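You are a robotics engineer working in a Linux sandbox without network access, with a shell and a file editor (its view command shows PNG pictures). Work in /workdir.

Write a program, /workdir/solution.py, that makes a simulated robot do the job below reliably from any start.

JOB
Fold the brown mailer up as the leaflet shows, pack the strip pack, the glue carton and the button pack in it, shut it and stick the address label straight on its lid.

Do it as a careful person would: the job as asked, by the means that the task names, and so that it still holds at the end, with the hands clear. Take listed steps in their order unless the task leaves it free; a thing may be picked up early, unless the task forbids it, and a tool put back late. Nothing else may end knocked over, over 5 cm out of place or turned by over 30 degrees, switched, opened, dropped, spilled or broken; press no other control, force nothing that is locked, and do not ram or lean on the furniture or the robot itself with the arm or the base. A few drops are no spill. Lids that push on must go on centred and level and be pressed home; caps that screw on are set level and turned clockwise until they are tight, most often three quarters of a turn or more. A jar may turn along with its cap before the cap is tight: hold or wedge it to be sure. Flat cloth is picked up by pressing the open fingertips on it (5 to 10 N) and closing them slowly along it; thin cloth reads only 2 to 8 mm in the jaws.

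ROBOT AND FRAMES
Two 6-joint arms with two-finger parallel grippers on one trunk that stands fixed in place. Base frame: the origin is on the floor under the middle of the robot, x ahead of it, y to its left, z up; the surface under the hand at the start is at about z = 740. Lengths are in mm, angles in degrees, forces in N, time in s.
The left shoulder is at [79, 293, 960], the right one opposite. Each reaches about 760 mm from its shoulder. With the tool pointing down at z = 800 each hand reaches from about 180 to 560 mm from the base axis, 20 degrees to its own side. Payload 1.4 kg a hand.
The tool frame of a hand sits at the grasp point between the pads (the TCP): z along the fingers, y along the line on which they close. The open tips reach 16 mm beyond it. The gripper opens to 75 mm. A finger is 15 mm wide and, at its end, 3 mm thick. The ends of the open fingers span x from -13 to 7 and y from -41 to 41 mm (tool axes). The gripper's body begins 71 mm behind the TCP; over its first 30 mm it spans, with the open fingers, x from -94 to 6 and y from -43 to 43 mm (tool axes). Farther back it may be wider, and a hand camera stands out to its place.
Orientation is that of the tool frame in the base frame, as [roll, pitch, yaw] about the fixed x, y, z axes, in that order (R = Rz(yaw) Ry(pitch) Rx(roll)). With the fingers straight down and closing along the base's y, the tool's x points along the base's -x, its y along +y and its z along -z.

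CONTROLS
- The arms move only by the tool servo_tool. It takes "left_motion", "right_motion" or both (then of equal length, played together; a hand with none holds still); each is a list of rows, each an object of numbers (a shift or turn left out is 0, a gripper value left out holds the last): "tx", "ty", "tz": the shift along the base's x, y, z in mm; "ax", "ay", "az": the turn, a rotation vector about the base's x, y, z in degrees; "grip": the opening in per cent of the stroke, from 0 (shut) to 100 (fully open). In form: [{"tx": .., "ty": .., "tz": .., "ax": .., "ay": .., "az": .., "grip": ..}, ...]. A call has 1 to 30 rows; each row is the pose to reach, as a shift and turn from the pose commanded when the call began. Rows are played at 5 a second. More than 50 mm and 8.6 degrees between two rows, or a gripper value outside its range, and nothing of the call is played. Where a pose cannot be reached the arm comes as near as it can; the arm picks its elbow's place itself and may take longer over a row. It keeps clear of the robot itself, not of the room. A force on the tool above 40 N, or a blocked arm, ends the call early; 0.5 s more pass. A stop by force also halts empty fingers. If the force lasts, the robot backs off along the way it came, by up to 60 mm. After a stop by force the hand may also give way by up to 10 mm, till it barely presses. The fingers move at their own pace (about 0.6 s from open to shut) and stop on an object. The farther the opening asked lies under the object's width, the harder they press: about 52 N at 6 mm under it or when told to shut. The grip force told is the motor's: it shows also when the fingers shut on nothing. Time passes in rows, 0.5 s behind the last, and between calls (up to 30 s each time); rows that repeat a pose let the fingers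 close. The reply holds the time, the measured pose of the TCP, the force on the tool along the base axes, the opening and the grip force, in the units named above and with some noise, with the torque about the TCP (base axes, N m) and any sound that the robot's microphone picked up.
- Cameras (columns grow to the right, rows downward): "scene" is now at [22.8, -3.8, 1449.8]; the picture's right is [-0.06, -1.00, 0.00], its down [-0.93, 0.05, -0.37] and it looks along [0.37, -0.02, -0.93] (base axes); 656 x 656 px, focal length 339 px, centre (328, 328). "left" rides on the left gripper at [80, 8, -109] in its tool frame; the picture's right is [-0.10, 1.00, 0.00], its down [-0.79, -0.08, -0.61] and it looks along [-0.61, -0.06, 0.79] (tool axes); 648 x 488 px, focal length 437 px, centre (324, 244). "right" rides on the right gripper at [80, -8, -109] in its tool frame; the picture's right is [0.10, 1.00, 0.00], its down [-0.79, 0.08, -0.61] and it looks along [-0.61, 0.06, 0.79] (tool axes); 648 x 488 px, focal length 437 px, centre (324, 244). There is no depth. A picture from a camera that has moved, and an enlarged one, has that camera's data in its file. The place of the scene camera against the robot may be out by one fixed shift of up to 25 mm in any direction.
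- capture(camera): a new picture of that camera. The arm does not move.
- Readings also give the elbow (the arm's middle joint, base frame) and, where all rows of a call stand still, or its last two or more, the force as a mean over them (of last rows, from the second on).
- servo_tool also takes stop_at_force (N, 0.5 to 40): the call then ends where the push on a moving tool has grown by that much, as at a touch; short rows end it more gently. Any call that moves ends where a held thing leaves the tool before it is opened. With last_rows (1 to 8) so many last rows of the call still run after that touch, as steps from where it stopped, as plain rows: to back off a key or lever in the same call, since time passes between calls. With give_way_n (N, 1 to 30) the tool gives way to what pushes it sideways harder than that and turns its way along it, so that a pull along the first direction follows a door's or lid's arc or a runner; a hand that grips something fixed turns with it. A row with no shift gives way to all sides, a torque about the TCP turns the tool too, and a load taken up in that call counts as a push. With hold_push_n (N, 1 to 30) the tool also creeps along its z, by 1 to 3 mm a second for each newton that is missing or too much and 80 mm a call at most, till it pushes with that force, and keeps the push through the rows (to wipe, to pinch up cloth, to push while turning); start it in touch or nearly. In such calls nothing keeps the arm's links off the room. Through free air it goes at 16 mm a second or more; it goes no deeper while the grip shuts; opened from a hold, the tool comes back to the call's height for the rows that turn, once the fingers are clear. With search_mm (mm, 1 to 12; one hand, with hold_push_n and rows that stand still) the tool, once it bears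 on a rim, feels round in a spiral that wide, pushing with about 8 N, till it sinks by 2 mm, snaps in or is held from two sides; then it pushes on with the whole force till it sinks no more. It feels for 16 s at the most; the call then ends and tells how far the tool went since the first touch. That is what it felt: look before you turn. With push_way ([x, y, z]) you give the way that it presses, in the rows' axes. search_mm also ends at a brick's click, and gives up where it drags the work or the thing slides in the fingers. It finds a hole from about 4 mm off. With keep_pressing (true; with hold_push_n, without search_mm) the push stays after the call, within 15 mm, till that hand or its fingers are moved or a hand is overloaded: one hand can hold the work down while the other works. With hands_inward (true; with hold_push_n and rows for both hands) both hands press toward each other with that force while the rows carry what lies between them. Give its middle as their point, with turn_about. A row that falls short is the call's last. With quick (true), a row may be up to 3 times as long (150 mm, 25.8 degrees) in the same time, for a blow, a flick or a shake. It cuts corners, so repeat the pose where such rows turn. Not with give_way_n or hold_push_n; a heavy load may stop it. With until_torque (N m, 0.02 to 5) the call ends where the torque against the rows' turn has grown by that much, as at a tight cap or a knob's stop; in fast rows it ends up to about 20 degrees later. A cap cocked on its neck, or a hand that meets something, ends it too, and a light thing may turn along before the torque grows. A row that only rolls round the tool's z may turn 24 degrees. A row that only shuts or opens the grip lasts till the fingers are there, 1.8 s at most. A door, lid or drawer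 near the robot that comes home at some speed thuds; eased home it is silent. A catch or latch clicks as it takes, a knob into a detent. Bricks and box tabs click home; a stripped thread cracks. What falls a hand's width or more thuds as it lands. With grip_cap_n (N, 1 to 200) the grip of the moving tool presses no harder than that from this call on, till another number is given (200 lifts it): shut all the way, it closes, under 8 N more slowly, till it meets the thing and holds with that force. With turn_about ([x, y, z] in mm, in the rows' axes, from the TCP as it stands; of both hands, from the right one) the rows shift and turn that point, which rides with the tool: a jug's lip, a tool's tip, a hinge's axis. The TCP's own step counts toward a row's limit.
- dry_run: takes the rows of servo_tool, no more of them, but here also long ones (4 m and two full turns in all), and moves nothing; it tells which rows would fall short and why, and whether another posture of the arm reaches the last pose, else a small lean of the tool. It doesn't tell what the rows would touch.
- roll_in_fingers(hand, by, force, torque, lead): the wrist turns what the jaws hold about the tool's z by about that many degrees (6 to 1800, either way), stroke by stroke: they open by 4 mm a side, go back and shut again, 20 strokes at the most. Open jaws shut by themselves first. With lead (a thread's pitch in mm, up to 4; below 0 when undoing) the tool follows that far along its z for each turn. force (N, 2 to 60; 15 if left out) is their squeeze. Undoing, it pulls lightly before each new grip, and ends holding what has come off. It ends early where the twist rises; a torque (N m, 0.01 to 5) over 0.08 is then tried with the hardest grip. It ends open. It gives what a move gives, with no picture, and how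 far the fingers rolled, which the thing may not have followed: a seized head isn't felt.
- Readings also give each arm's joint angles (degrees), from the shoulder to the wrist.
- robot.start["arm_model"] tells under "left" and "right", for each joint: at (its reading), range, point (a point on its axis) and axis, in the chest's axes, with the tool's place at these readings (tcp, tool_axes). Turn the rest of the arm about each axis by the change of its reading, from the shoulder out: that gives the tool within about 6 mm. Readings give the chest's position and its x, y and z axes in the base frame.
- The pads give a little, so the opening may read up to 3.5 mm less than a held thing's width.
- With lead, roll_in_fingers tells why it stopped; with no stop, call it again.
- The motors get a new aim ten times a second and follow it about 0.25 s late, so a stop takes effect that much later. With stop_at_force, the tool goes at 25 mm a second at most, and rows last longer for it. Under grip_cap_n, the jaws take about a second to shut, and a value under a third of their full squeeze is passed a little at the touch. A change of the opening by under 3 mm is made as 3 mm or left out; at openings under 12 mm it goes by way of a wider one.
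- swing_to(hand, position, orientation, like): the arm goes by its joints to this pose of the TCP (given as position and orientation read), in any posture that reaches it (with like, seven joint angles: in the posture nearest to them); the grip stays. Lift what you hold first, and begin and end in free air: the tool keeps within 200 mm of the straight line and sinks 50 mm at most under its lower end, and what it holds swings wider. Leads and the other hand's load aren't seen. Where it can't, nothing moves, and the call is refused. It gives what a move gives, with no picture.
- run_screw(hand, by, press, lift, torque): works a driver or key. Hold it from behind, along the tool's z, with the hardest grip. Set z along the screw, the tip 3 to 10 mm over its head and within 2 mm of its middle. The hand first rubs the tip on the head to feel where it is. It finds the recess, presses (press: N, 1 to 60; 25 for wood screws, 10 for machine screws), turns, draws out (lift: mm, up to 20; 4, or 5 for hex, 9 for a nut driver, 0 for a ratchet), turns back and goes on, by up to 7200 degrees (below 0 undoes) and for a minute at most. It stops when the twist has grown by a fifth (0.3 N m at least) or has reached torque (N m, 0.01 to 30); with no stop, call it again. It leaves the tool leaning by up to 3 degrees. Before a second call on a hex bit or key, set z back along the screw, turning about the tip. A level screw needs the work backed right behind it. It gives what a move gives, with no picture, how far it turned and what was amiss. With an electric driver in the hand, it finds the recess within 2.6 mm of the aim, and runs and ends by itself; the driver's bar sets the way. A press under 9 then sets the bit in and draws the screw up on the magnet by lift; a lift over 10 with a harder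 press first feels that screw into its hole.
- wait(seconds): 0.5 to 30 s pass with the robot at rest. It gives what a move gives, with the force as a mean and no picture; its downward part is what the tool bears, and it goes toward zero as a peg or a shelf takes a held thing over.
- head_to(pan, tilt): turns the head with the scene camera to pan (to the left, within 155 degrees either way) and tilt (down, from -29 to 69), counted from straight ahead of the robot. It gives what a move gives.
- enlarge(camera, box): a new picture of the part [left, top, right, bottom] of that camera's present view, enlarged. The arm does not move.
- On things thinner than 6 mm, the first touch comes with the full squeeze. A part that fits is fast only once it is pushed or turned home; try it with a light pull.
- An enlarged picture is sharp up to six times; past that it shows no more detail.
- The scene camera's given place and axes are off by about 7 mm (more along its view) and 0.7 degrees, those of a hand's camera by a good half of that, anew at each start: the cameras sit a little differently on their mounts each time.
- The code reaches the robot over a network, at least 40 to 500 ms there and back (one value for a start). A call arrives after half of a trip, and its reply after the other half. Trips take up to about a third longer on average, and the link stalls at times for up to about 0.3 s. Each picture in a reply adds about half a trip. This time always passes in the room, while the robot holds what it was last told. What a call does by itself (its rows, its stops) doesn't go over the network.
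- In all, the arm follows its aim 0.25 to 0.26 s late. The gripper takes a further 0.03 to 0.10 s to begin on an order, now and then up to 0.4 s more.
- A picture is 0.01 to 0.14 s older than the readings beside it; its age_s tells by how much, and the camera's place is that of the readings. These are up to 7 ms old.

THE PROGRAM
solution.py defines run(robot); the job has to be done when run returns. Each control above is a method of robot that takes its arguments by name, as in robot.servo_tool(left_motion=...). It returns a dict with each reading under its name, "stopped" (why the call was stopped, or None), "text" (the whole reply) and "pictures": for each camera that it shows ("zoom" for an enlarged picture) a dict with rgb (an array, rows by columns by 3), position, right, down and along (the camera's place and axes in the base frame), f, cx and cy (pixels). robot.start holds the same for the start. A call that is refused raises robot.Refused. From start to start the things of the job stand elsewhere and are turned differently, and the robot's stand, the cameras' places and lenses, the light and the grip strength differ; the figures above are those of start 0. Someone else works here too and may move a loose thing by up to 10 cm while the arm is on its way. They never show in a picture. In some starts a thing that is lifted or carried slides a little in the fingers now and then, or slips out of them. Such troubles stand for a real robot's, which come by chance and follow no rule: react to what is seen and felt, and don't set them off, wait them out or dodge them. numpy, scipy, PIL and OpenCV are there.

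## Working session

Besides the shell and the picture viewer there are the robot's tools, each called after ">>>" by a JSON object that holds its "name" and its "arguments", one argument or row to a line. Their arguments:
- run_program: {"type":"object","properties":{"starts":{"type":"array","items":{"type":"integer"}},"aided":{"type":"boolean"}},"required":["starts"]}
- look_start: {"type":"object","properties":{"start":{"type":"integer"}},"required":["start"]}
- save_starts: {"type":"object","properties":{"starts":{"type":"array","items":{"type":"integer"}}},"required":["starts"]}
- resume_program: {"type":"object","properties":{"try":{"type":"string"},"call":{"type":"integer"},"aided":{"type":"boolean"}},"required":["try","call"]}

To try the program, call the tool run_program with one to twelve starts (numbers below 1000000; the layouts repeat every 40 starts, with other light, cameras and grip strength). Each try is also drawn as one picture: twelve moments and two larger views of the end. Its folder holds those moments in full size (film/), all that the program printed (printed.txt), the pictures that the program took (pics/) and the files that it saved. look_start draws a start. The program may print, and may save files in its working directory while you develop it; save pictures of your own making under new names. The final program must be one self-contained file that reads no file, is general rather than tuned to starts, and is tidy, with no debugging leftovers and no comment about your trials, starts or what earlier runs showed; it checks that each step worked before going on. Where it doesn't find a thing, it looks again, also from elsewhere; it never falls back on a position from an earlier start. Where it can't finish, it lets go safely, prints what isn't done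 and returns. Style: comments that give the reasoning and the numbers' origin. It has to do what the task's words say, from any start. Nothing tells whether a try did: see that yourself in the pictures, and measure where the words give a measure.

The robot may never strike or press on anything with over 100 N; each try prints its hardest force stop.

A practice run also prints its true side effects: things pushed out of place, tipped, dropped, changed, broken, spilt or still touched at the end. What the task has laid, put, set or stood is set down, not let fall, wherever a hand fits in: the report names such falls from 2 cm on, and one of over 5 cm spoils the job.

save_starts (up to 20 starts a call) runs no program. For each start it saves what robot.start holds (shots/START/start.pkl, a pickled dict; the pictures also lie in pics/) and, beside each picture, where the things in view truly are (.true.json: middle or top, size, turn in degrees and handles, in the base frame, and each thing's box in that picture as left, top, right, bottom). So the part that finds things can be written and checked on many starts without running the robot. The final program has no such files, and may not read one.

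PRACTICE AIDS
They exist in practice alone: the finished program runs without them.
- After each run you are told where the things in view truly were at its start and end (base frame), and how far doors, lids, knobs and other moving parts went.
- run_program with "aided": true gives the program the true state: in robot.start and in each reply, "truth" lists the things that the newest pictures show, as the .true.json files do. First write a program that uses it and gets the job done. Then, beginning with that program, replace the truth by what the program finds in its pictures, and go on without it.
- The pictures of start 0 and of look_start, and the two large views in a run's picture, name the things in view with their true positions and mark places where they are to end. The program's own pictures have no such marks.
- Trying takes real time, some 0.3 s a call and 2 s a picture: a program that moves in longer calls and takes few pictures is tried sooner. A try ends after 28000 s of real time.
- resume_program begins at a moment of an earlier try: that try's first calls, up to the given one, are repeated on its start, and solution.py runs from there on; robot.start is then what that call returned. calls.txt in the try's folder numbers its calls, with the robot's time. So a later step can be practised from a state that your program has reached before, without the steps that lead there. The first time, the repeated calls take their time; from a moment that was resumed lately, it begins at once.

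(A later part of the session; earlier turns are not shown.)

```bash
cd /workdir; for s in 43 47 64; do echo "--- $s"; grep -v "spots\|calibrated\|^[0-9]* off\|^   leg" runs/102_start$s/tell.txt | cut -c1-135 | sed 's/stopped in row//; s/\[ */[/; s/  */ /g'; done
```

```text
--- 43
 !! 46.1 left hand out of reach, approached as far as the arm can: row 20 (row 20: the arm would meet the robot's body; short by 15.0 
 144 [358. 140. -23.] Lfe=4 
 232 [387. 86. -6.] 
== 232.5 Folding back (1, 19, -5) (3, 25)
241 hold [-4.3 0.2 -3.4] F17 box[392. 83.3 -6.4 0. ]
248 down [-10.2 4.6 -0.5] F17
249 push [3.4 1. 1.6] F17
256 up [13.5 1.4 -0.6] F16 box[392.6 83.1 -6. 6. ] back=6
 270 [386. 86. -6.] tilt=6 back=8 
 315 [389. 60. 6.] 
== 315.0 Folding front (1, (10, -28), 0) (-1, 21)
325 hold [-4.8 -2.1 -2.6] F24 box[394.2 57. 5.1 0. ] back=8
334 under [1.2 3. 2.6] F23 Lwin=2 back=10
340 tip [2. 1.9 0.5] F25 box[353. 53.4 5.4 68. ] front=68 Lwin=5 lid=6 back=25
343 down [-4.6 -0. -2.5] F24 box[389.4 56.8 5. 22. ] front=22 Lwin=2 lid=1 back=13
345 out [3.2 0.1 4.5] F23 box[393.6 57. 5.1 8. ] front=8 Lout=2 Rout=2 back=10
348 free [0.2 -0.2 3. ] box[394.6 57. 5.1 5. ] front=21 back=6
 356 [388. 60. 5.] front=23 
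== 355.9 Folding back (-1, (15, -45), 20, 4) (10,)
394 hold [-5.3 5.3 -1.5] F25 box[394.2 57. 5.1 0. ]
402 under [2.7 -4. 4.6] F25 Rwin=2 lid=-1 back=10
408 up [-4.8 -3.2 -7.5] F25 Rwin=5 back=97 lid=5
410 pinched 2.3 [3.2 -0.2 3.3] F25 back=94
423 up [4.3 2.9 6.6] box[389.7 59. 8.8 0. ] Rwin=-17 Rout=0 Lout=-0
427 taken [2.7 6.7 -5.6] Lbe=-3 back=137 lid=3 Rbe=-3
430 out [0.7 0.1 2.3] box[382.9 59.4 10.7 0. ] Lbe=-1 Rwin=-4 back=134
435 flat [13.5 -25.3 27.3] back=149 Lbe=-28
442 out box[369.3 57.3 15.8 0. ] Lbe=-12 lid=1
 450 [364. 61. 16.] tilt=0 back=84 Lbe=-7 Rbe=-8 
== 449.5 Folding front (-1, (10, 75), 72) (15,)
463 hold [-12.1 8.9 -5.2] F25 back=84
 !! 471.5 2 (left hand): the force on the tool passed its limit at 40 N (the readings are from after the 
473 push [6.7 8. 5.8] F31 box[371. 57.4 15.5 0. ] front=28
474 load 2.6 [11. 7.8 3.9] F33 front=41
476 load 2.2 [5.1 6.5 -0.6] F33 front=51
478 load 2.5 [-5.4 4.1 -4.6] F32 front=57
479 load 3.3 [-10.1 4.7 -4.9] F30 front=68
480 load 4.7 [-14.5 4.2 -5.3] F31 box[372.2 57. 15.8 0. ] front=76
482 load 6.1 [-9.6 3.6 -3.7] F34 front=100
483 load 9.0 [-10.3 3.3 -0.9] F32 front=117 Rbe=-12
485 load 9.0 [-26.3 7.9 -3.6] F34
486 load 9.0 [-33.6 10. 0.8] F33
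487 load 9.0 [-33.7 10. 0.8] F32
 !! 489.1 4 (right hand): the held thing left the tool; the commanded pose is now the measured one
492 back [4.7 -1.3 -1.1] F33 box[378.8 57.2 18.6 0. ] front=67 back=81
496 free 
 507 [373. 61. 19.] front=74 back=77 Lbe=-11 mis[ 98. 140. 141.]
== 506.6 Folding ('back ear', 1) (1, 'back') (11,)
522 hold [-5.3 1.5 -0.7] F24
524 before [-7.3 4.3 -4.5] F23
526 behind -15 [-1.3 1.1 0.7] F24
529 load 0.0 [-7.4 -0.7 -2.6] F25 Lbe=14
530 load 0.6 [0.4 5. -3.5] F24 Lbe=28 back=83
532 load 1.3 [-1.9 3.9 -3.4] F23 Lbe=59
533 load 1.4 [-4.4 -0.2 -0.9] F23 Lbe=96
534 load 1.2 [1.3 -1.2 0.1] F23 Lbe=128 back=74
536 load 0.9 [1.1 -2. 1.2] F23 Lbe=154 back=69
537 load 0.7 [0.9 -1.8 0.9] F24
540 back [0.4 -1.6 0.2] F23 Lbe=83
542 out [2.3 -1.9 2.1] F23
 552 [371. 60. 19.] front=87 back=63 Lbe=81 Lout=13 Rbe=-5 Rinn=9 Lout:13/0 mis[68. 72. 64.]
573 gripped 0.0 [-1.2 0.1 0.8] box[398.6 75.4 23.2 0. ] front=49
Folding ('front ear', 1): the front wall is not between the fingers
 572.9 [[0, -1, -1, 1, 1, -1], [0, 2, 1, -1, 1, 0], [0, 0, -4], [0, -2, 4]] []
 581 [385. 74. 22.] front=51 back=69 Lfe=1 Lout=2 Rinn=4 
 !! 606.6 12 (left hand): the force on the tool passed its limit at 40 N (the readings are from after the
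Folding ('front ear', 1): an arm was stopped on its way
 606.6 12 (left hand): the force on the tool passed its limit at 40 [[-1, 5, -3, -20, 3, -4], [2, 2, 4, 5, -5, 3], [1
 621 [385. 74. 9.] Lfe=2 
== 621.0 Folding ('front ear', 1) (1, 'front') (19,)
630 hold [-7. -3.2 -2.7] F23 box[390.5 70.5 8.5 0. ] front=53
636 before [-2.4 2.5 0.3] F23
638 behind -2 [-7.2 4.7 -2.7] F24
640 load 0.7 [0.9 -0.8 0.1] F25 Lfe=13 front=76
642 load 1.5 [-6.4 3.3 -4.1] F23 Lfe=21 front=80
643 load 3.0 [-11.3 6.1 -7.1] F24 Lfe=41 front=83
644 load 2.3 [-21.8 8.3 -10.7] F23 Lfe=31 front=90
646 load 0.0 [-24.1 12. -11.8] F24 Lfe=38
647 load 0.0 [-14.1 19.3 -10.2] F22 front=93
648 load 0.0 [-14.8 19.5 -10.6] F23
651 back [-8.4 -0.7 -2.9] F23 Lfe=26 front=83
652 out [1.8 -1.5 0.7] F23 front=66 Lfe=19
 663 [386. 74. 9.] front=73 Lfe=7 Lfe:7/19 mis[25. 34. 49.]
FAILED Failed("Folding ('front ear', 1) did not work") [2279, 2135, 2108, 2105, 429]
--- 47
 154 [305. 1. -16.] 
 243 [315. 1. 7.] 
 272 [365. -59. 28.] 
== 271.8 Folding back (-1, 12, -5) (-32, 8)
280 hold [-4.3 3.9 -5.4] F19 box[377.6 -59.6 28.4 0. ]
290 down [-5.9 -0.7 1.8] F19
291 push [-11.3 -5.3 1.9] F19
298 up [14.3 0.8 0.1] F18 box[381. -57.6 28.1 0. ]
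 313 [367. -57. 27.] back=3 
== 312.9 Folding back (-1, 19, -5) (2,)
342 hold [-6.9 2.2 -5.8] F21
 !! 351.5 3 (right hand): the force on the tool passed its limit at 40 N (the readings are from after the
Folding back: an arm was stopped on its way
 351.5 3 (right hand): the force on the tool passed its limit at 40 [[0, 6, 3, 8, 8, -2], [1, 3, 2, -3, 0, 1], [-1, 1
 370 [365. -56. 28.] back=2 
== 369.6 Folding back (-1, 19, -5) (2,)
401 hold [-6.3 3.3 -5.5] F22 box[379.1 -56.6 28.1 0. ]
411 down [-2.3 2.1 2.8] F22
412 push [-7.7 -3. 2.5] F19
418 up [14.2 -0.3 -0.2] F18 box[381. -56.1 28.1 6. ] back=6
 434 [367. -56. 27.] tilt=7 back=8 
 474 [349. -4. 2.] 
== 474.0 Folding front (-1, (10, -28), 0) (-4, 6)
483 hold [-6.2 5.2 -4. ] F24 box[361.6 -5. 2.4 0. ] back=9
492 under [-2.3 -1.5 2.6] F24
498 tip [-1.7 0.7 1.8] F23 box[318.6 -6.8 2.4 69. ] front=69 Rwin=3 lid=4 back=26
502 down [-2.9 -1.9 -2. ] F24 box[357. -5.2 2.2 22. ] front=22 Rwin=2 lid=1 back=13
503 out [2.2 -1.9 -2.3] F24 box[360.6 -5. 2.5 10. ] front=10 back=10
506 free [0.2 -1.8 -3.4] box[362.2 -5. 2.4 6. ] front=22 back=7
 514 [349. -5. 2.] front=23 
== 514.3 Folding back (-1, (15, -45), 20, 4) (6,)
545 hold [-5.6 5.1 -3.4] F24 box[361.6 -5. 2.4 0. ]
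553 under [2.2 -4.2 3.5] F25 lid=-1 back=9
558 up [-8.5 -1.4 -5.1] F24 Rwin=5 back=99 lid=5
560 pinched 2.0 [4.4 -1.6 -0.6] F24 back=94
573 up [4.7 3.3 6. ] box[353.7 -2.3 6.6 0. ] Rwin=-17 Lbe=-2 Rbe=-2
578 taken [-2.4 6.9 -5.5] Lbe=-4 back=138 lid=2 Rbe=-4
581 out [3.3 -0.1 2.1] box[346.1 -3. 8.6 0. ] Lbe=-1 Rwin=-4 back=132
586 flat [10.6 -29.5 27.3] back=148 Lbe=-27
593 out box[335.3 4. 11.5 0. ] Lbe=-11
 600 [323. 4. 11.] tilt=0 back=83 Lbe=-10 Rbe=-9 
 !! 642.0 11 (left hand): the force on the tool passed its limit at 40 N (the readings are from after the
Folding front: an arm was stopped on its way
 642.0 11 (left hand): the force on the tool passed its limit at 40 [[-3, 5, -3, -15, 5, -4], [1, 3, -1, -4, -4, 1], 
 657 [365. 11. -0.] front=24 back=78 
== 656.9 Folding front (-1, (10, 75), 72) (11,)
669 hold [-12.4 6.5 -6.2] F27 box[377.4 11.2 0.3 0. ] back=79 lid=1
678 push [7. 4.9 3.9] F25 front=29
679 load 2.2 [13.2 7.4 6.2] F24 front=46
681 load 1.7 [4. 6.1 1.7] F25 front=53
682 load 2.1 [-5.2 3.7 -1.1] F26 front=60
684 load 3.0 [-9.9 3.3 -2.7] F26 front=71
685 load 4.9 [-14.2 0.6 -5.5] F24 box[379.4 10.4 1.3 0. ] front=77
686 load 8.2 [-15.8 -5.4 -10.7] F23 box[385.6 9. 4.4 0. ]
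688 load 9.0 [-20.2 -10.7 -17.2] F23 box[390. 8.4 6.8 0. ] front=75
689 load 4.5 [-26.8 -18.6 -25.9] F24 front=72
690 load 2.0 [-27.7 -17.1 -18.6] F25 box[391.4 8.4 7.6 0. ] front=74
692 load 0.0 [-26.6 -17.1 -18.2] F24
695 back [-4.1 -3.5 -4.3] F25 box[393. 8. 7.9 0. ] front=49
699 free front=40
 708 [380. 8. 8.] front=40 
== 708.2 Folding front (-1, (10, 75), 72) (10,)
718 hold [-12.2 7.5 -5.8] F25
727 push [9.5 3.9 4.2] F25 front=46
728 load 2.1 [16.8 7.5 5.3] F25 front=62
730 load 1.8 [2.8 5.3 0.6] F26 front=65
731 load 2.2 [-6.1 4.8 -1.9] F23 front=72
733 load 3.9 [-14.9 3.6 -5.2] F25 front=77
734 load 7.0 [-16.9 2.8 -7.1] F24 front=92
736 load 9.0 [-17.9 3.4 -5.5] F24 box[394.2 8. 8.6 0. ] front=108 Lfe=-6 Rbe=-11
737 load 9.0 [-34.3 5.3 -13.7] F25 Lfe=-3
738 load 8.9 [-43.9 2.2 -15.3] F25 box[395.6 8. 9.4 0. ] front=87 Lfe=-1 back=77
740 load 8.8 [-43.9 2.2 -15.3] F25
743 back [-2.2 0.3 -2.9] F25 box[399.8 7. 11.2 0. ] front=61
747 free front=57
 756 [387. 7. 11.] front=57 
FAILED Failed('Folding front did not work') [2279, 2133, 2108, 2105, 429]
--- 64
 157 [415. 219. -1.] 
 247 [421. 122. 0.] 
 276 [390. 72. -8.] 
== 276.2 Folding back (-1, 19, 10) (-78, 19)
285 hold [-8.9 -1.3 -3.2] F21 box[389. 63.3 -8. 0. ]
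293 down [-2.5 -5.6 -1.5] F20
294 push [-0.5 -4.8 -1.5] F19
301 up [11.7 -2.3 -6.6] F20 box[389.8 63.4 -8. 7. ] back=7
 314 [391. 70. -8.] tilt=8 back=9 
 364 [348. 20. 5.] mis[31. 28. 33.]
== 364.1 Folding front (1, (10, -28), 25) (-32, 22)
379 hold [-7.6 -3.9 1.9] F29 box[346. 12.4 4.8 0. ] back=11
387 under [-1. 0.8 1.6] F29
393 tip [-2.3 0.4 1.3] F6 box[280.7 0.4 6.4 54. ] front=-2 Lwin=3 lid=6 back=38
396 down [-7. -1.7 -3.2] F4 box[288.8 0.4 6.4 44. ] front=-12 lid=-3 back=-12
398 out [-0.4 -0.9 -3.4] F4 box[294.5 0.2 2. 48. ] front=-7 Lwin=-2
402 free [-2.7 -1. -2.9] box[305.8 9. 8.7 0. ] front=-1 Lwin=1 back=-0
 409 [307. 17. 9.] tilt=2 front=-1 back=4 
 452 [348. 54. 5.] mis[34. 31. 20.]
== 451.7 Folding front (1, (10, -28), 0) (-3, 25)
465 hold [-6.3 -2.6 1.5] F27 box[348. 47. 5.3 0. ]
473 under [-3.4 6.6 2. ] F25 box[356.6 37. -0.2 0. ] lid=-0
479 tip [-5.2 -1.1 3.5] F28
482 down [-4. -1.8 -2.3] F27
484 out [1.9 0.1 -3.3] F27
488 free [-1.1 -0.3 -3. ]
 495 [358. 44. 0.] front=1 mis[23. 21.]
== 495.4 Folding front (1, (10, -28), 0) (24,)
511 hold [-4.7 -2.2 2. ] F25
519 under [3.6 16.5 2.8] F25 box[360.4 27.2 -4.6 0. ]
525 tip [-5.8 -0.7 2.1] F27
529 down [-5. -1.9 -1.9] F27
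531 out [1.1 0.7 -4.5] F26
534 free [-1.8 0.2 -3.5]
 542 [362. 34. -5.] front=3 
FAILED Failed('Folding front did not work') [2279, 2131, 2108, 2105, 429]
```

```bash
cd /workdir; for s in 52 ; do echo "--- $s"; grep -v "spots\|calibrated\|^[0-9]* off\|^   leg\|^[0-9]* \(hold\|before\|behind\|out\|free\|back\) " runs/102_start$s/tell.txt | awk '!/ load / || /box/ || (++n%3==0)' | cut -c1-125 | sed 's/stopped in row//; s/\[ */[/; s/  */ /g; s/the force on the tool passed its limit//' | sed -n '3,200p'; done
```

```text
--- 52
Folding back: an arm was stopped on its way
 229.2 12 (left hand):  at 40 [[0, 4, -2, -20, -1, -2], [1, 1, 4, 7, 
 246 [338. 97. 0.] back=2 
 291 [360. 101. -6.] 
 323 [361. 101. -7.] 
 355 [363. 100. -9.] 
== 354.6 Folding back (-1, 19, 10) (-22, 6)
370 down [-4.1 -5.9 -1. ] F19
371 push [4.4 -5.8 -0.4] F18
378 up [15.7 0.1 -5.3] F18 box[359.4 99.6 -8.6 8. ] back=8
 391 [362. 100. -9.] tilt=8 back=10 
 440 [369. 193. -0.] Lfe:8/0 
== 439.6 Folding front (-1, (10, -28), 0) (-21, 15)
456 under [-0.7 -0.8 3.7] F26
462 tip [15.8 -3.6 -1.1] F28 box[332.4 193.2 -0.2 59. ] front=58 Rwin=14 lid=12 Lout=2 Rout=2 back=32
466 down [-1. -0.4 -3.3] F25 box[360.4 193.2 -0.2 20. ] front=20 Rwin=2 lid=1 back=18
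 477 [368. 192. -0.] front=21 
 532 [371. 138. -0.] 
== 531.9 Folding back (-1, (15, -45), 0, 4) (-206, -1)
549 under [1.3 1. 3.3] F26 lid=-1
555 up [-5.2 -3.3 -8.8] F26 Rwin=6 back=97 lid=5
557 pinched 2.2 [3.7 -3.4 -1. ] F26 back=93
569 up [6.5 1.3 5.9] box[362.3 141.3 2.4 0. ] Rwin=-16
574 taken [4.9 2.9 -4.3] Lbe=-2 back=136 lid=3 Rbe=-2
582 flat [-2.4 9.2 -9.9] box[275.4 119.3 2.4 0. ] Lbe=2
 601 [281. 121. 1.] tilt=0 front=29 back=72 
 !! 634.1 15 (left hand):  at 40 N (the readings are from after the
Folding front: an arm was stopped on its way
 634.1 15 (left hand):  at 40 [[-1, 4, -2, -18, 0, -4], [-2, 4, 0, -6
 651 [356. 129. 3.] front=22 back=66 
 688 [382. 133. 3.] 
== 688.2 Folding front (1, (10, 75), 72) (0, 16)
705 push [2.5 -1.6 0.7] F23 front=22
708 load 2.6 [6.4 -4.3 1.7] F25 box[379.4 132. 3.1 0. ] front=52
710 load 2.6 [-1.6 -3.7 -1.4] F24 box[381.2 132.8 2.1 0. ] front=58
711 load 3.1 [-6.6 -2.6 -2.2] F24 box[383.6 134. 0.8 0. ] front=66
714 load 5.9 [-15.2 -2.5 -7.5] F23 box[385.6 134.8 0.2 0. ] front=79
715 load 9.0 [-22.5 -1.1 -12.4] F23 box[387.8 135.4 -1.1 0. ]
717 load 9.0 [-29.4 2. -17.2] F23 box[390.4 136. -2.4 0. ] front=75
718 load 4.2 [-33.1 4.1 -19. ] F23
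 736 [400. 138. -5.] front=41 
 775 [374. 139. -3.] 
== 775.4 Folding front (-1, (10, 75), 72) (25, 21)
793 push [6.2 3.4 3.6] F24 front=44
796 load 2.0 [1.7 6. -1.7] F25 front=68
800 load 4.9 [-5.8 5.1 0.1] F26 front=107
805 load 9.0 [-28.5 13.5 4.2] F25
 822 [376. 138. -2.] front=71 
== 821.5 Folding ('back ear', 1) (1, 'back') (13,)
841 load 0.5 [-2.9 0.5 -5.5] F23 Lbe=49
845 load 1.5 [-6.8 -1.7 -5. ] F24 Lbe=133 back=65
 862 [376. 138. -2.] back=55 Lbe=81 
== 862.2 Folding ('front ear', 1) (1, 'front') (23,)
880 load 1.2 [-3.4 0.1 -2.5] F23 Lfe=14 front=80
884 load 0.8 [-3.4 -2.6 -0.5] F23 Lfe=117 front=64
888 load 0.3 [-0.5 0.2 -1.8] F24
 903 [377. 138. -2.] front=59 Lfe=84 
919 gripped 2.4 [-0.5 -0.7 -0.6]
 shift (-1, (30, 0)) 21
Folding ('back ear', -1): the right arm cannot reach its work
 925.6 [[0, -1, -1, 1, 1, -1], [0, 3, -3, 2, -1, -1], [3, 0, -2], [-8, -12, 0]] []
 936 [410. 140. 5.] front=67 back=61 Rbe=-0 
== 935.8 Folding ('back ear', -1) (-1, 'back') (14,)
958 load 1.4 [-7.7 -1.5 -8. ] F26 Rbe=76
962 load 1.2 [2. 0.1 2. ] F25 Rbe=151 back=55
 977 [410. 140. 4.] back=57 Rbe=83 
== 977.3 Folding ('front ear', -1) (-1, 'front') (14,)
999 load 1.3 [-0.2 -2.5 -2.1] F24 Rfe=35 front=82
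1003 load 1.3 [-4.8 0.6 -1.7] F25 Rfe=134 front=61
 1021 [410. 140. 4.] front=58 Rfe=86 
== 1021.0 Rolling a side wall (1, (55, 42), 8) (14,)
1039 gripped 2.4 [0.3 -3.5 -2.3]
1051 ears [-2.5 -2.3 -0.6] F16 box[409.4 143. 4.4 0. ] Lfe=133 Lbe=114 front=88 back=57
1057 tipped [3.4 -1.4 -0.3] box[417.1 144. 4.3 22. ] front=74
1058 settled [4.6 -1.2 -0.3]
1065 beside [-2.6 -0.5 3. ] box[415.8 143.3 4.4 21. ]
1067 under [-1.7 0.7 -0.3] box[414.3 140.3 4.4 19. ] front=78
1070 down [-2.6 -10.5 -5.5] F23 box[407.4 134.8 3.9 0. ] Linn=3 front=91 Ltop=4 Lout=6
1072 load 0.6 [-1.4 -2.6 0.8] F23 Linn=7 Ltop=8 Lout=18
1076 load 2.0 [2. 8.1 1.2] F23 Ltop=14 Lout=60
1080 load 3.2 [0.7 2.2 -0.3] F23 Ltop=16
1086 eased [1.7 0.5 -4.8] F23 Linn=1 Ltop=30 Lfe=87 Lout=39 Lbe=83
 1088 [411. 136. 3.] front=89 Lout=41 Ltop=25 Linn=2 
1097 load 1.4 [-2.1 -1.5 -9.6] F22
1101 load 0.6 [1.6 -0.2 -3.7] F22 Lwin=8
1111 beside [-1.6 1.2 0.6] F22 box[407.6 135.9 4. 0. ] Linn=11 Ltop=66 Lout=6 Lfe=85
1114 v122 z102 [0.1 -9.5 3.4] F21 Ltop=84 Lout=41
1116 v70 z97 [-2.4 -8.2 -3.6] F21 Linn=9 Lfe=88 Lout=70 Lbe=89
1118 v62 z56 [-2.8 -18.2 19.4] F20 Linn=15 Ltop=78 Lout=85 Lbe=122
 !! 1119.7 5 (left hand):  at 48 N (the readings are from after the 
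Rolling a side wall: an arm was stopped on its way
 1119.7 5 (left hand):  at 48 [[0, 12, 11, -26, 7, -3], [1, 7, 4, 7,
 1134 [420. 136. 5.] front=68 back=69 Lout=42 Ltop=45 Linn=2 
== 1133.7 Rolling a side wall (1, (55, 42), 8) (23,)
1149 gripped 2.4 [0. -1.3 -1.9] box[414.9 135.5 5.5 0. ] front=68 Linn=6 Lfe=85 back=68 Ltop=46
1162 load 0.3 [0.7 -1.6 -3.7] F17 Lwin=9 front=90
1172 beside [-2.1 0.5 -0.3] F17
1174 v122 z102 [-2.9 -8.1 -0.3] F17 Ltop=54 Lout=69 Lfe=88
1176 v70 z97 [-6.7 -2.2 -3.4] F16 Linn=15 Lout=90 Lfe=90 Lbe=100
1179 v62 z56 [-7.7 5.5 8.5] F17 Ltop=15 Linn=98 Lfe=95 Lbe=93
 !! 1181.3 8 (left hand):  at 47 N (the readings are from after the 
Rolling a side wall: an arm was stopped on its way
 1181.3 8 (left hand):  at 47 [[-1, 7, 2, -2, 6, -2], [0, 6, 3, 10, 
 1196 [430. 137. 6.] Lout=47 Ltop=42 Linn=56 
== 1196.5 Rolling a side wall (1, (55, 42), 8) (25,)
1212 gripped 2.4 [-0.3 -0.4 -1.8] box[426.1 136.9 6.2 0. ] front=67 Lfe=85 back=69 Ltop=40 Linn=56
1225 load 1.3 [5.3 1.3 0.2] F17 box[429.3 140.8 6.1 4. ] front=91
1235 beside [-1.7 1.6 -1.5] F17
1237 v122 z102 [-4.4 -9.7 -2.7] F17
1240 v70 z97 [-10.5 -6.8 -9.2] F16 Ltop=42 Lout=50
1242 v62 z56 [-11.6 20.6 -4.1] F16 Linn=66 Lout=24 Ltop=53 Lbe=61
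1244 v78 z21 [-21.8 18.7 -12.6] F17 Lfe=87 Linn=102 Lout=-0 Lbe=83 Ltop=79
1247 v98 z14 [-7. 7.1 -4.7] F16 Linn=104 Lout=7
1254 gap 2.4 26N [-2.2 2.6 -2.8] box[430.8 140. 5.5 0. ] Linn=102 Lout=13 Lfe=90 Lbe=90 Ltop=75 front=85 back=71
1256 pressed [-8.9 -0.3 -7.8] box[431.2 141. 6.1 2. ] Linn=100 Lout=9 Ltop=71
1260 gap 2.2 50N [-1. -1.1 -2.3] box[428.6 139. 4.4 0. ] Lfe=93 Lout=7 Lbe=92 Linn=87 Ltop=60
1262 pressed [-7.9 0.1 -7.7] box[428.4 139. 4.4 3. ] Lfe=89 Lbe=89 Lout=4
1266 gap 2.6 16N [0.1 -0.1 -2.4] box[428. 138. 4.3 0. ] Lfe=92 Lbe=92 Linn=85
1268 pressed [-10.6 3.7 -11.5] box[417.8 140. 4.5 2. ] Lbe=89 Lfe=90 Linn=82 Ltop=56 front=92
1272 gap 2.4 31N [-4.7 1.4 -5.9] box[416.4 139. 4.4 0. ] Lbe=92 Lout=10 Lfe=92 Linn=70 Ltop=48
1274 pressed [-13.8 4.4 -12.3] box[414.8 140. 4.3 2. ] Lbe=88 Lout=12 Lfe=89
1277 open [-2.8 -0.9 -4.7] box[401.4 162. -3.4 0. ] Lbe=83 Lfe=82 Linn=60 Ltop=43 back=69
 1289 [405. 163. -4.] Lout=22 Ltop=41 Linn=57 Lout:22/14 
FAILED Failed('Rolling a side wall did not work') [2279, 2137, 2105, 429]
```

```bash
cd /workdir; for s in 66 ; do echo "--- $s"; grep -v "spots\|calibrated\|^[0-9]* off\|^   leg\|^[0-9]* \(hold\|before\|behind\|out\|free\|back\|down\|push\|under\) " runs/102_start$s/tell.txt | awk '!/ load / || ($1>900 && /=/) || (++n%5==0)' | cut -c1-125 | sed 's/stopped in row//; s/\[ */[/; s/  */ /g; s/the force on the tool passed its limit//' | sed -n '3,200p' | grep -v "^1[12][0-9][0-9] \(v\|load\|gap\|pressed\)"; done
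```

```text
--- 66
== 232.7 Folding back (-1, 19, -5) (18, 18)
255 up [11.8 -2.1 -3. ] F18 box[405.2 0. 0. 0. ]
 269 [402. 2. -0.] back=1 
== 268.6 Folding back (-1, 19, 10) (17,)
299 up [12.1 0.8 -3.2] F19 box[406.4 -0.2 -0.3 11. ] back=11
 312 [403. 2. -0.] tilt=11 back=13 
== 312.0 Folding front (1, (10, -28), 0) (17,)
342 tip [4.3 1.8 0.7] F24 box[367.6 -0.2 -0.2 64. ] front=64 Lwin=5 lid=6 back=34
 358 [402. 2. -0.] front=23 
 410 [365. -2. 5.] 
 435 [365. -2. 5.] 
 461 [365. -2. 5.] 
== 461.4 Folding back (1, (10, -28), 20, 4) (-6, 8)
485 up [-7. 3.1 -6.8] F24 Lwin=5 back=98 lid=4
487 pinched 2.1 [4.1 2.6 -1.4] F24 back=94
500 up [4.4 -2.1 5.2] box[355.3 -9.7 0.8 0. ] Lwin=-13
504 taken [-0.6 -6.4 -10.4] Rbe=-3 back=137 Lbe=-3 lid=3
Folding back: the left arm cannot reach its work
 505.6 [[1, 0, 0, 0, 1, 0], [0, -1, 1, 0, 1, 0], [1, 2, 1], [8, 1, -1]] []
 519 [312. -16. -16.] tilt=0 back=74 tuck=3 Lbe=-1 Rbe=-3 mis[216. 1.]
 564 [377. -21. -9.] back=70 
== 564.5 Folding front (-1, (10, 75), 72) (-30, 17)
591 load 4.2 [-9.7 3.9 -1. ] F27 front=77
598 load 9.0 [-25.5 11.9 0.5] F27
 !! 600.5 5 (right hand): the held thing left the tool; the commanded pose is now the measured one
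 618 [383. -24. -6.] front=70 
== 617.7 Folding ('back ear', 1) (1, 'back') (8,)
641 load 1.5 [-3.7 -1.6 -2.9] F23 Lbe=134 back=68
 658 [383. -25. -6.] back=61 Lbe=83 
== 657.8 Folding ('front ear', 1) (1, 'front') (8,)
679 load 2.0 [-5.4 2. -3.2] F24 Lfe=72 front=79
 700 [383. -25. -6.] front=59 Lfe=89 
713 gripped 2.1 [3. 1.3 0.5] box[385.8 -28. -5.1 0. ] front=58
 shift (1, (55, 42)) 26
 726 [471. 12. -7.] front=68 back=66 
737 gripped 2.7 [-0.3 -1.7 -1.2] box[473.6 11.6 -6.6 0. ] front=67 back=65
 shift (-1, (45, 15)) 122
 749 [486. 34. -10.] 
== 748.8 Folding ('back ear', -1) (-1, 'back') (-29, 18)
767 load 0.9 [-5. -2.2 -11.4] F24 Rbe=20 back=69
774 load 1.4 [1.5 0.3 3.3] F24 Rbe=150 back=60
 790 [486. 34. -10.] back=61 Rbe=81 
== 790.3 Folding ('front ear', -1) (-1, 'front') (19,)
815 load 1.4 [-5.9 1.3 -0.2] F25 Rfe=113 front=65
 835 [486. 34. -10.] front=59 Rfe=85 
861 gripped 2.1 [2.6 1.3 0.3]
 shift (1, (45, 15)) 102
 874 [491. 21. 18.] front=69 
886 gripped 2.1 [1.7 0.9 -1.2] box[493. 17.4 18.3 0. ] front=67 back=63
 shift (1, (45, 15)) 116
 898 [481. 7. 23.] 
== 897.5 Rolling a side wall (1, (55, 42), 20) (-99, 8)
909 gripped 2.4 [0.5 -1.2 -0.7] box[483.7 3.9 22.9 0. ] back=65
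919 ears [0.2 -0. 1. ] F18 box[489.2 7.2 23.1 0. ] Lfe=124 Lbe=113 front=87
925 tipped [5.1 -0.2 2.5] box[498.1 10.7 22.9 22. ] front=73
926 settled [0.4 -0.2 -6.4] box[487.3 6.5 23.2 16. ] front=81
934 beside [-4.1 1.3 -2.9] back=63
941 load 0.0 [3.8 -6.4 6.4] F15 Linn=9 Ltop=9 Lout=20
942 load 0.1 [3. 0.7 -1.1] F15 Lout=36
943 load 0.7 [2.7 5.2 -2.2] F14 Linn=10 Ltop=11 Lout=49
944 load 0.9 [2.9 1.7 -0.8] F16 Linn=7 Ltop=8 Lout=68
946 load 1.0 [1.8 1.4 -0.2] F14 Linn=4 Ltop=5 Lout=87 Lbe=88
947 load 3.8 [1.4 0.2 -0.3] F13 Linn=11 Ltop=14 Lfe=90 Lout=90 Lbe=92
949 load 4.5 [0.9 4.3 0.7] F14 Ltop=22
951 load 5.2 [0.8 6.1 -0. ] F14 Linn=14 Ltop=38 Lbe=96
952 load 5.2 [0.7 8.6 3.7] F14 Linn=32 Ltop=34
954 eased [1. 3.7 -7.2] F13 Linn=25 Lfe=88 Lout=33 Lbe=84
 956 [478. 7. 22.] front=87 Lout=41 Ltop=31 Linn=-1 
965 load 0.9 [-2.3 2.2 -9. ] F13 Lwin=2
968 load 0.3 [-0.8 3.8 -8.8] F15 Lwin=4 Lbe=88
969 load 0.5 [2.5 3.4 -5.6] F15 Lwin=6
979 beside [-3.1 2. -3.4] F14
981 v122 z102 [2.6 -9. 3.8] F14 Lout=80 Lbe=86
983 v70 z97 [1.2 1.4 -4.2] F14 Ltop=47 Linn=29 Lout=90 Lfe=90 Lbe=96
986 v62 z56 [2. -4.1 4.6] F13 Ltop=32 Linn=87 Lbe=93
988 v78 z21 [-4.4 -18.1 23.8] F15 Linn=106 Ltop=24 Lbe=89
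991 v98 z14 [-4. -14.7 30.4] F15 Linn=113 Ltop=28 back=77
1000 gap 12.3 16N [7.6 -9.9 29.6] box[494.3 2. 21.3 0. ] Linn=122 Ltop=50 front=82 back=82
 !! 1001.7 6 (left hand):  at 40 N (the readings are from after the 
1003 pressed [-6.2 -1.7 4.8] box[489.6 4.6 21.9 0. ] Linn=119 Ltop=55
1011 gap 8.7 22N [-1.2 -4.3 9.2] box[491. 3.6 21.6 1. ] Ltop=59
1013 pressed [-7.8 0.1 -0.4] Linn=111 Ltop=65
1016 gap 9.0 15N [-0.3 -5.3 8.8] Linn=114
1018 pressed [-8.4 -1.4 -1. ] Linn=106 Ltop=70 back=84
1021 gap 8.7 36N [-1.1 -5.6 8.1] Linn=111
1024 pressed [-7.6 -0.4 -1.3]
1027 open [4.7 -9.5 11.2] box[488.2 12.6 19.7 10. ] Lout=86 Linn=79 Rfe=79 Ltop=50
 1040 [480. 13. 22.] front=68 back=75 Lout=51 Ltop=46 Linn=59 
== 1040.5 Rolling a side wall (1, (55, 42), 8) (17,)
1053 gripped 2.7 [-0.4 -0.1 -0.1] front=67 back=74
1065 load 0.4 [-4.5 2.6 -8.9] F17
1067 load 0.5 [1.6 4.3 -6.1] F17 box[489. 13.9 21.6 2. ] Lwin=3 front=88 Lbe=88
1078 beside [-3.4 2.7 -3.4] F17 Lfe=87
1080 v122 z102 [3.7 -12.2 5.4] F17
1082 v70 z97 [-2.3 -10. -5.9] F17
1084 v62 z56 [-8. 24.7 -8.2] F17 Linn=77 Lout=21 Ltop=45 Lbe=67
1087 v78 z21 [-15.6 26.9 -8.5] F16 Linn=121 Lout=-0 Lfe=85 Ltop=60 Lbe=84
1089 v98 z14 [-13.2 24.8 -2. ] F17 Linn=126 Lfe=80 Ltop=56 Lbe=82
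1095 gap 33.3 27N [0.2 1.6 5.4] box[509.6 -2.6 20.7 1. ] Lfe=73 front=82 back=72
1122 open [3.1 -2.5 4.5] box[473.3 5. 6.1 6. ] Lout=8 Lfe=57 Lbe=125 front=79
 1135 [471. 7. 5.] back=67 Lout=10 Ltop=74 Linn=99 Lfe:90/77 
1172 gripped 2.1 [2.2 0.2 -2. ] Lfe=79 back=66
 shift (1, (55, 42)) 53
 1188 [372. -54. -11.] Ltop=69 
== 1188.4 Rolling a side wall (1, (55, 42), 8) (-11, 7)
1200 gripped 2.4 [-0.6 -3. -3.5] box[373. -55.9 -11.3 0. ] Lfe=85 back=64
1211 ears [-2.5 0.8 0.3] F15 box[377. -55.8 -11.7 0. ] Lfe=130 Linn=106 Lout=20 Lbe=110 front=88 Ltop=52
1217 tipped [-1.7 -1.3 -5.4] box[377.9 -53.7 -10.4 15. ] Linn=92 front=82 Lout=-8
1218 settled [-1.8 -2.5 -6. ] Linn=94
1224 beside [0.3 -4.5 4.4] box[375.2 -52.8 -10.4 23. ] front=74 Linn=74 Lout=6 back=62
1244 eased [-2.5 -0.3 -0.7] F23 Linn=61 Ltop=27 Lout=0
 1246 [363. -53. -11.] front=89 Lout=8 Ltop=39 Linn=48 
Rolling a side wall: the side wall has not risen
 1245.9 [[-1, -1, -2, 3, -1, -2], [0, 4, 3, 7, 7, 0], [0, -3, -4], [0, -4, 23]] []
 !! 1252.0 2 (right hand):  at 40 N (the readings are from after the
While backing away: an arm was stopped on its way
 1263 [368. -52. -13.] front=72 Lout=14 Ltop=38 Linn=46 Rfe:78/65 
FAILED Failed('Rolling a side wall did not work') [2279, 2137, 2105, 429]
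```

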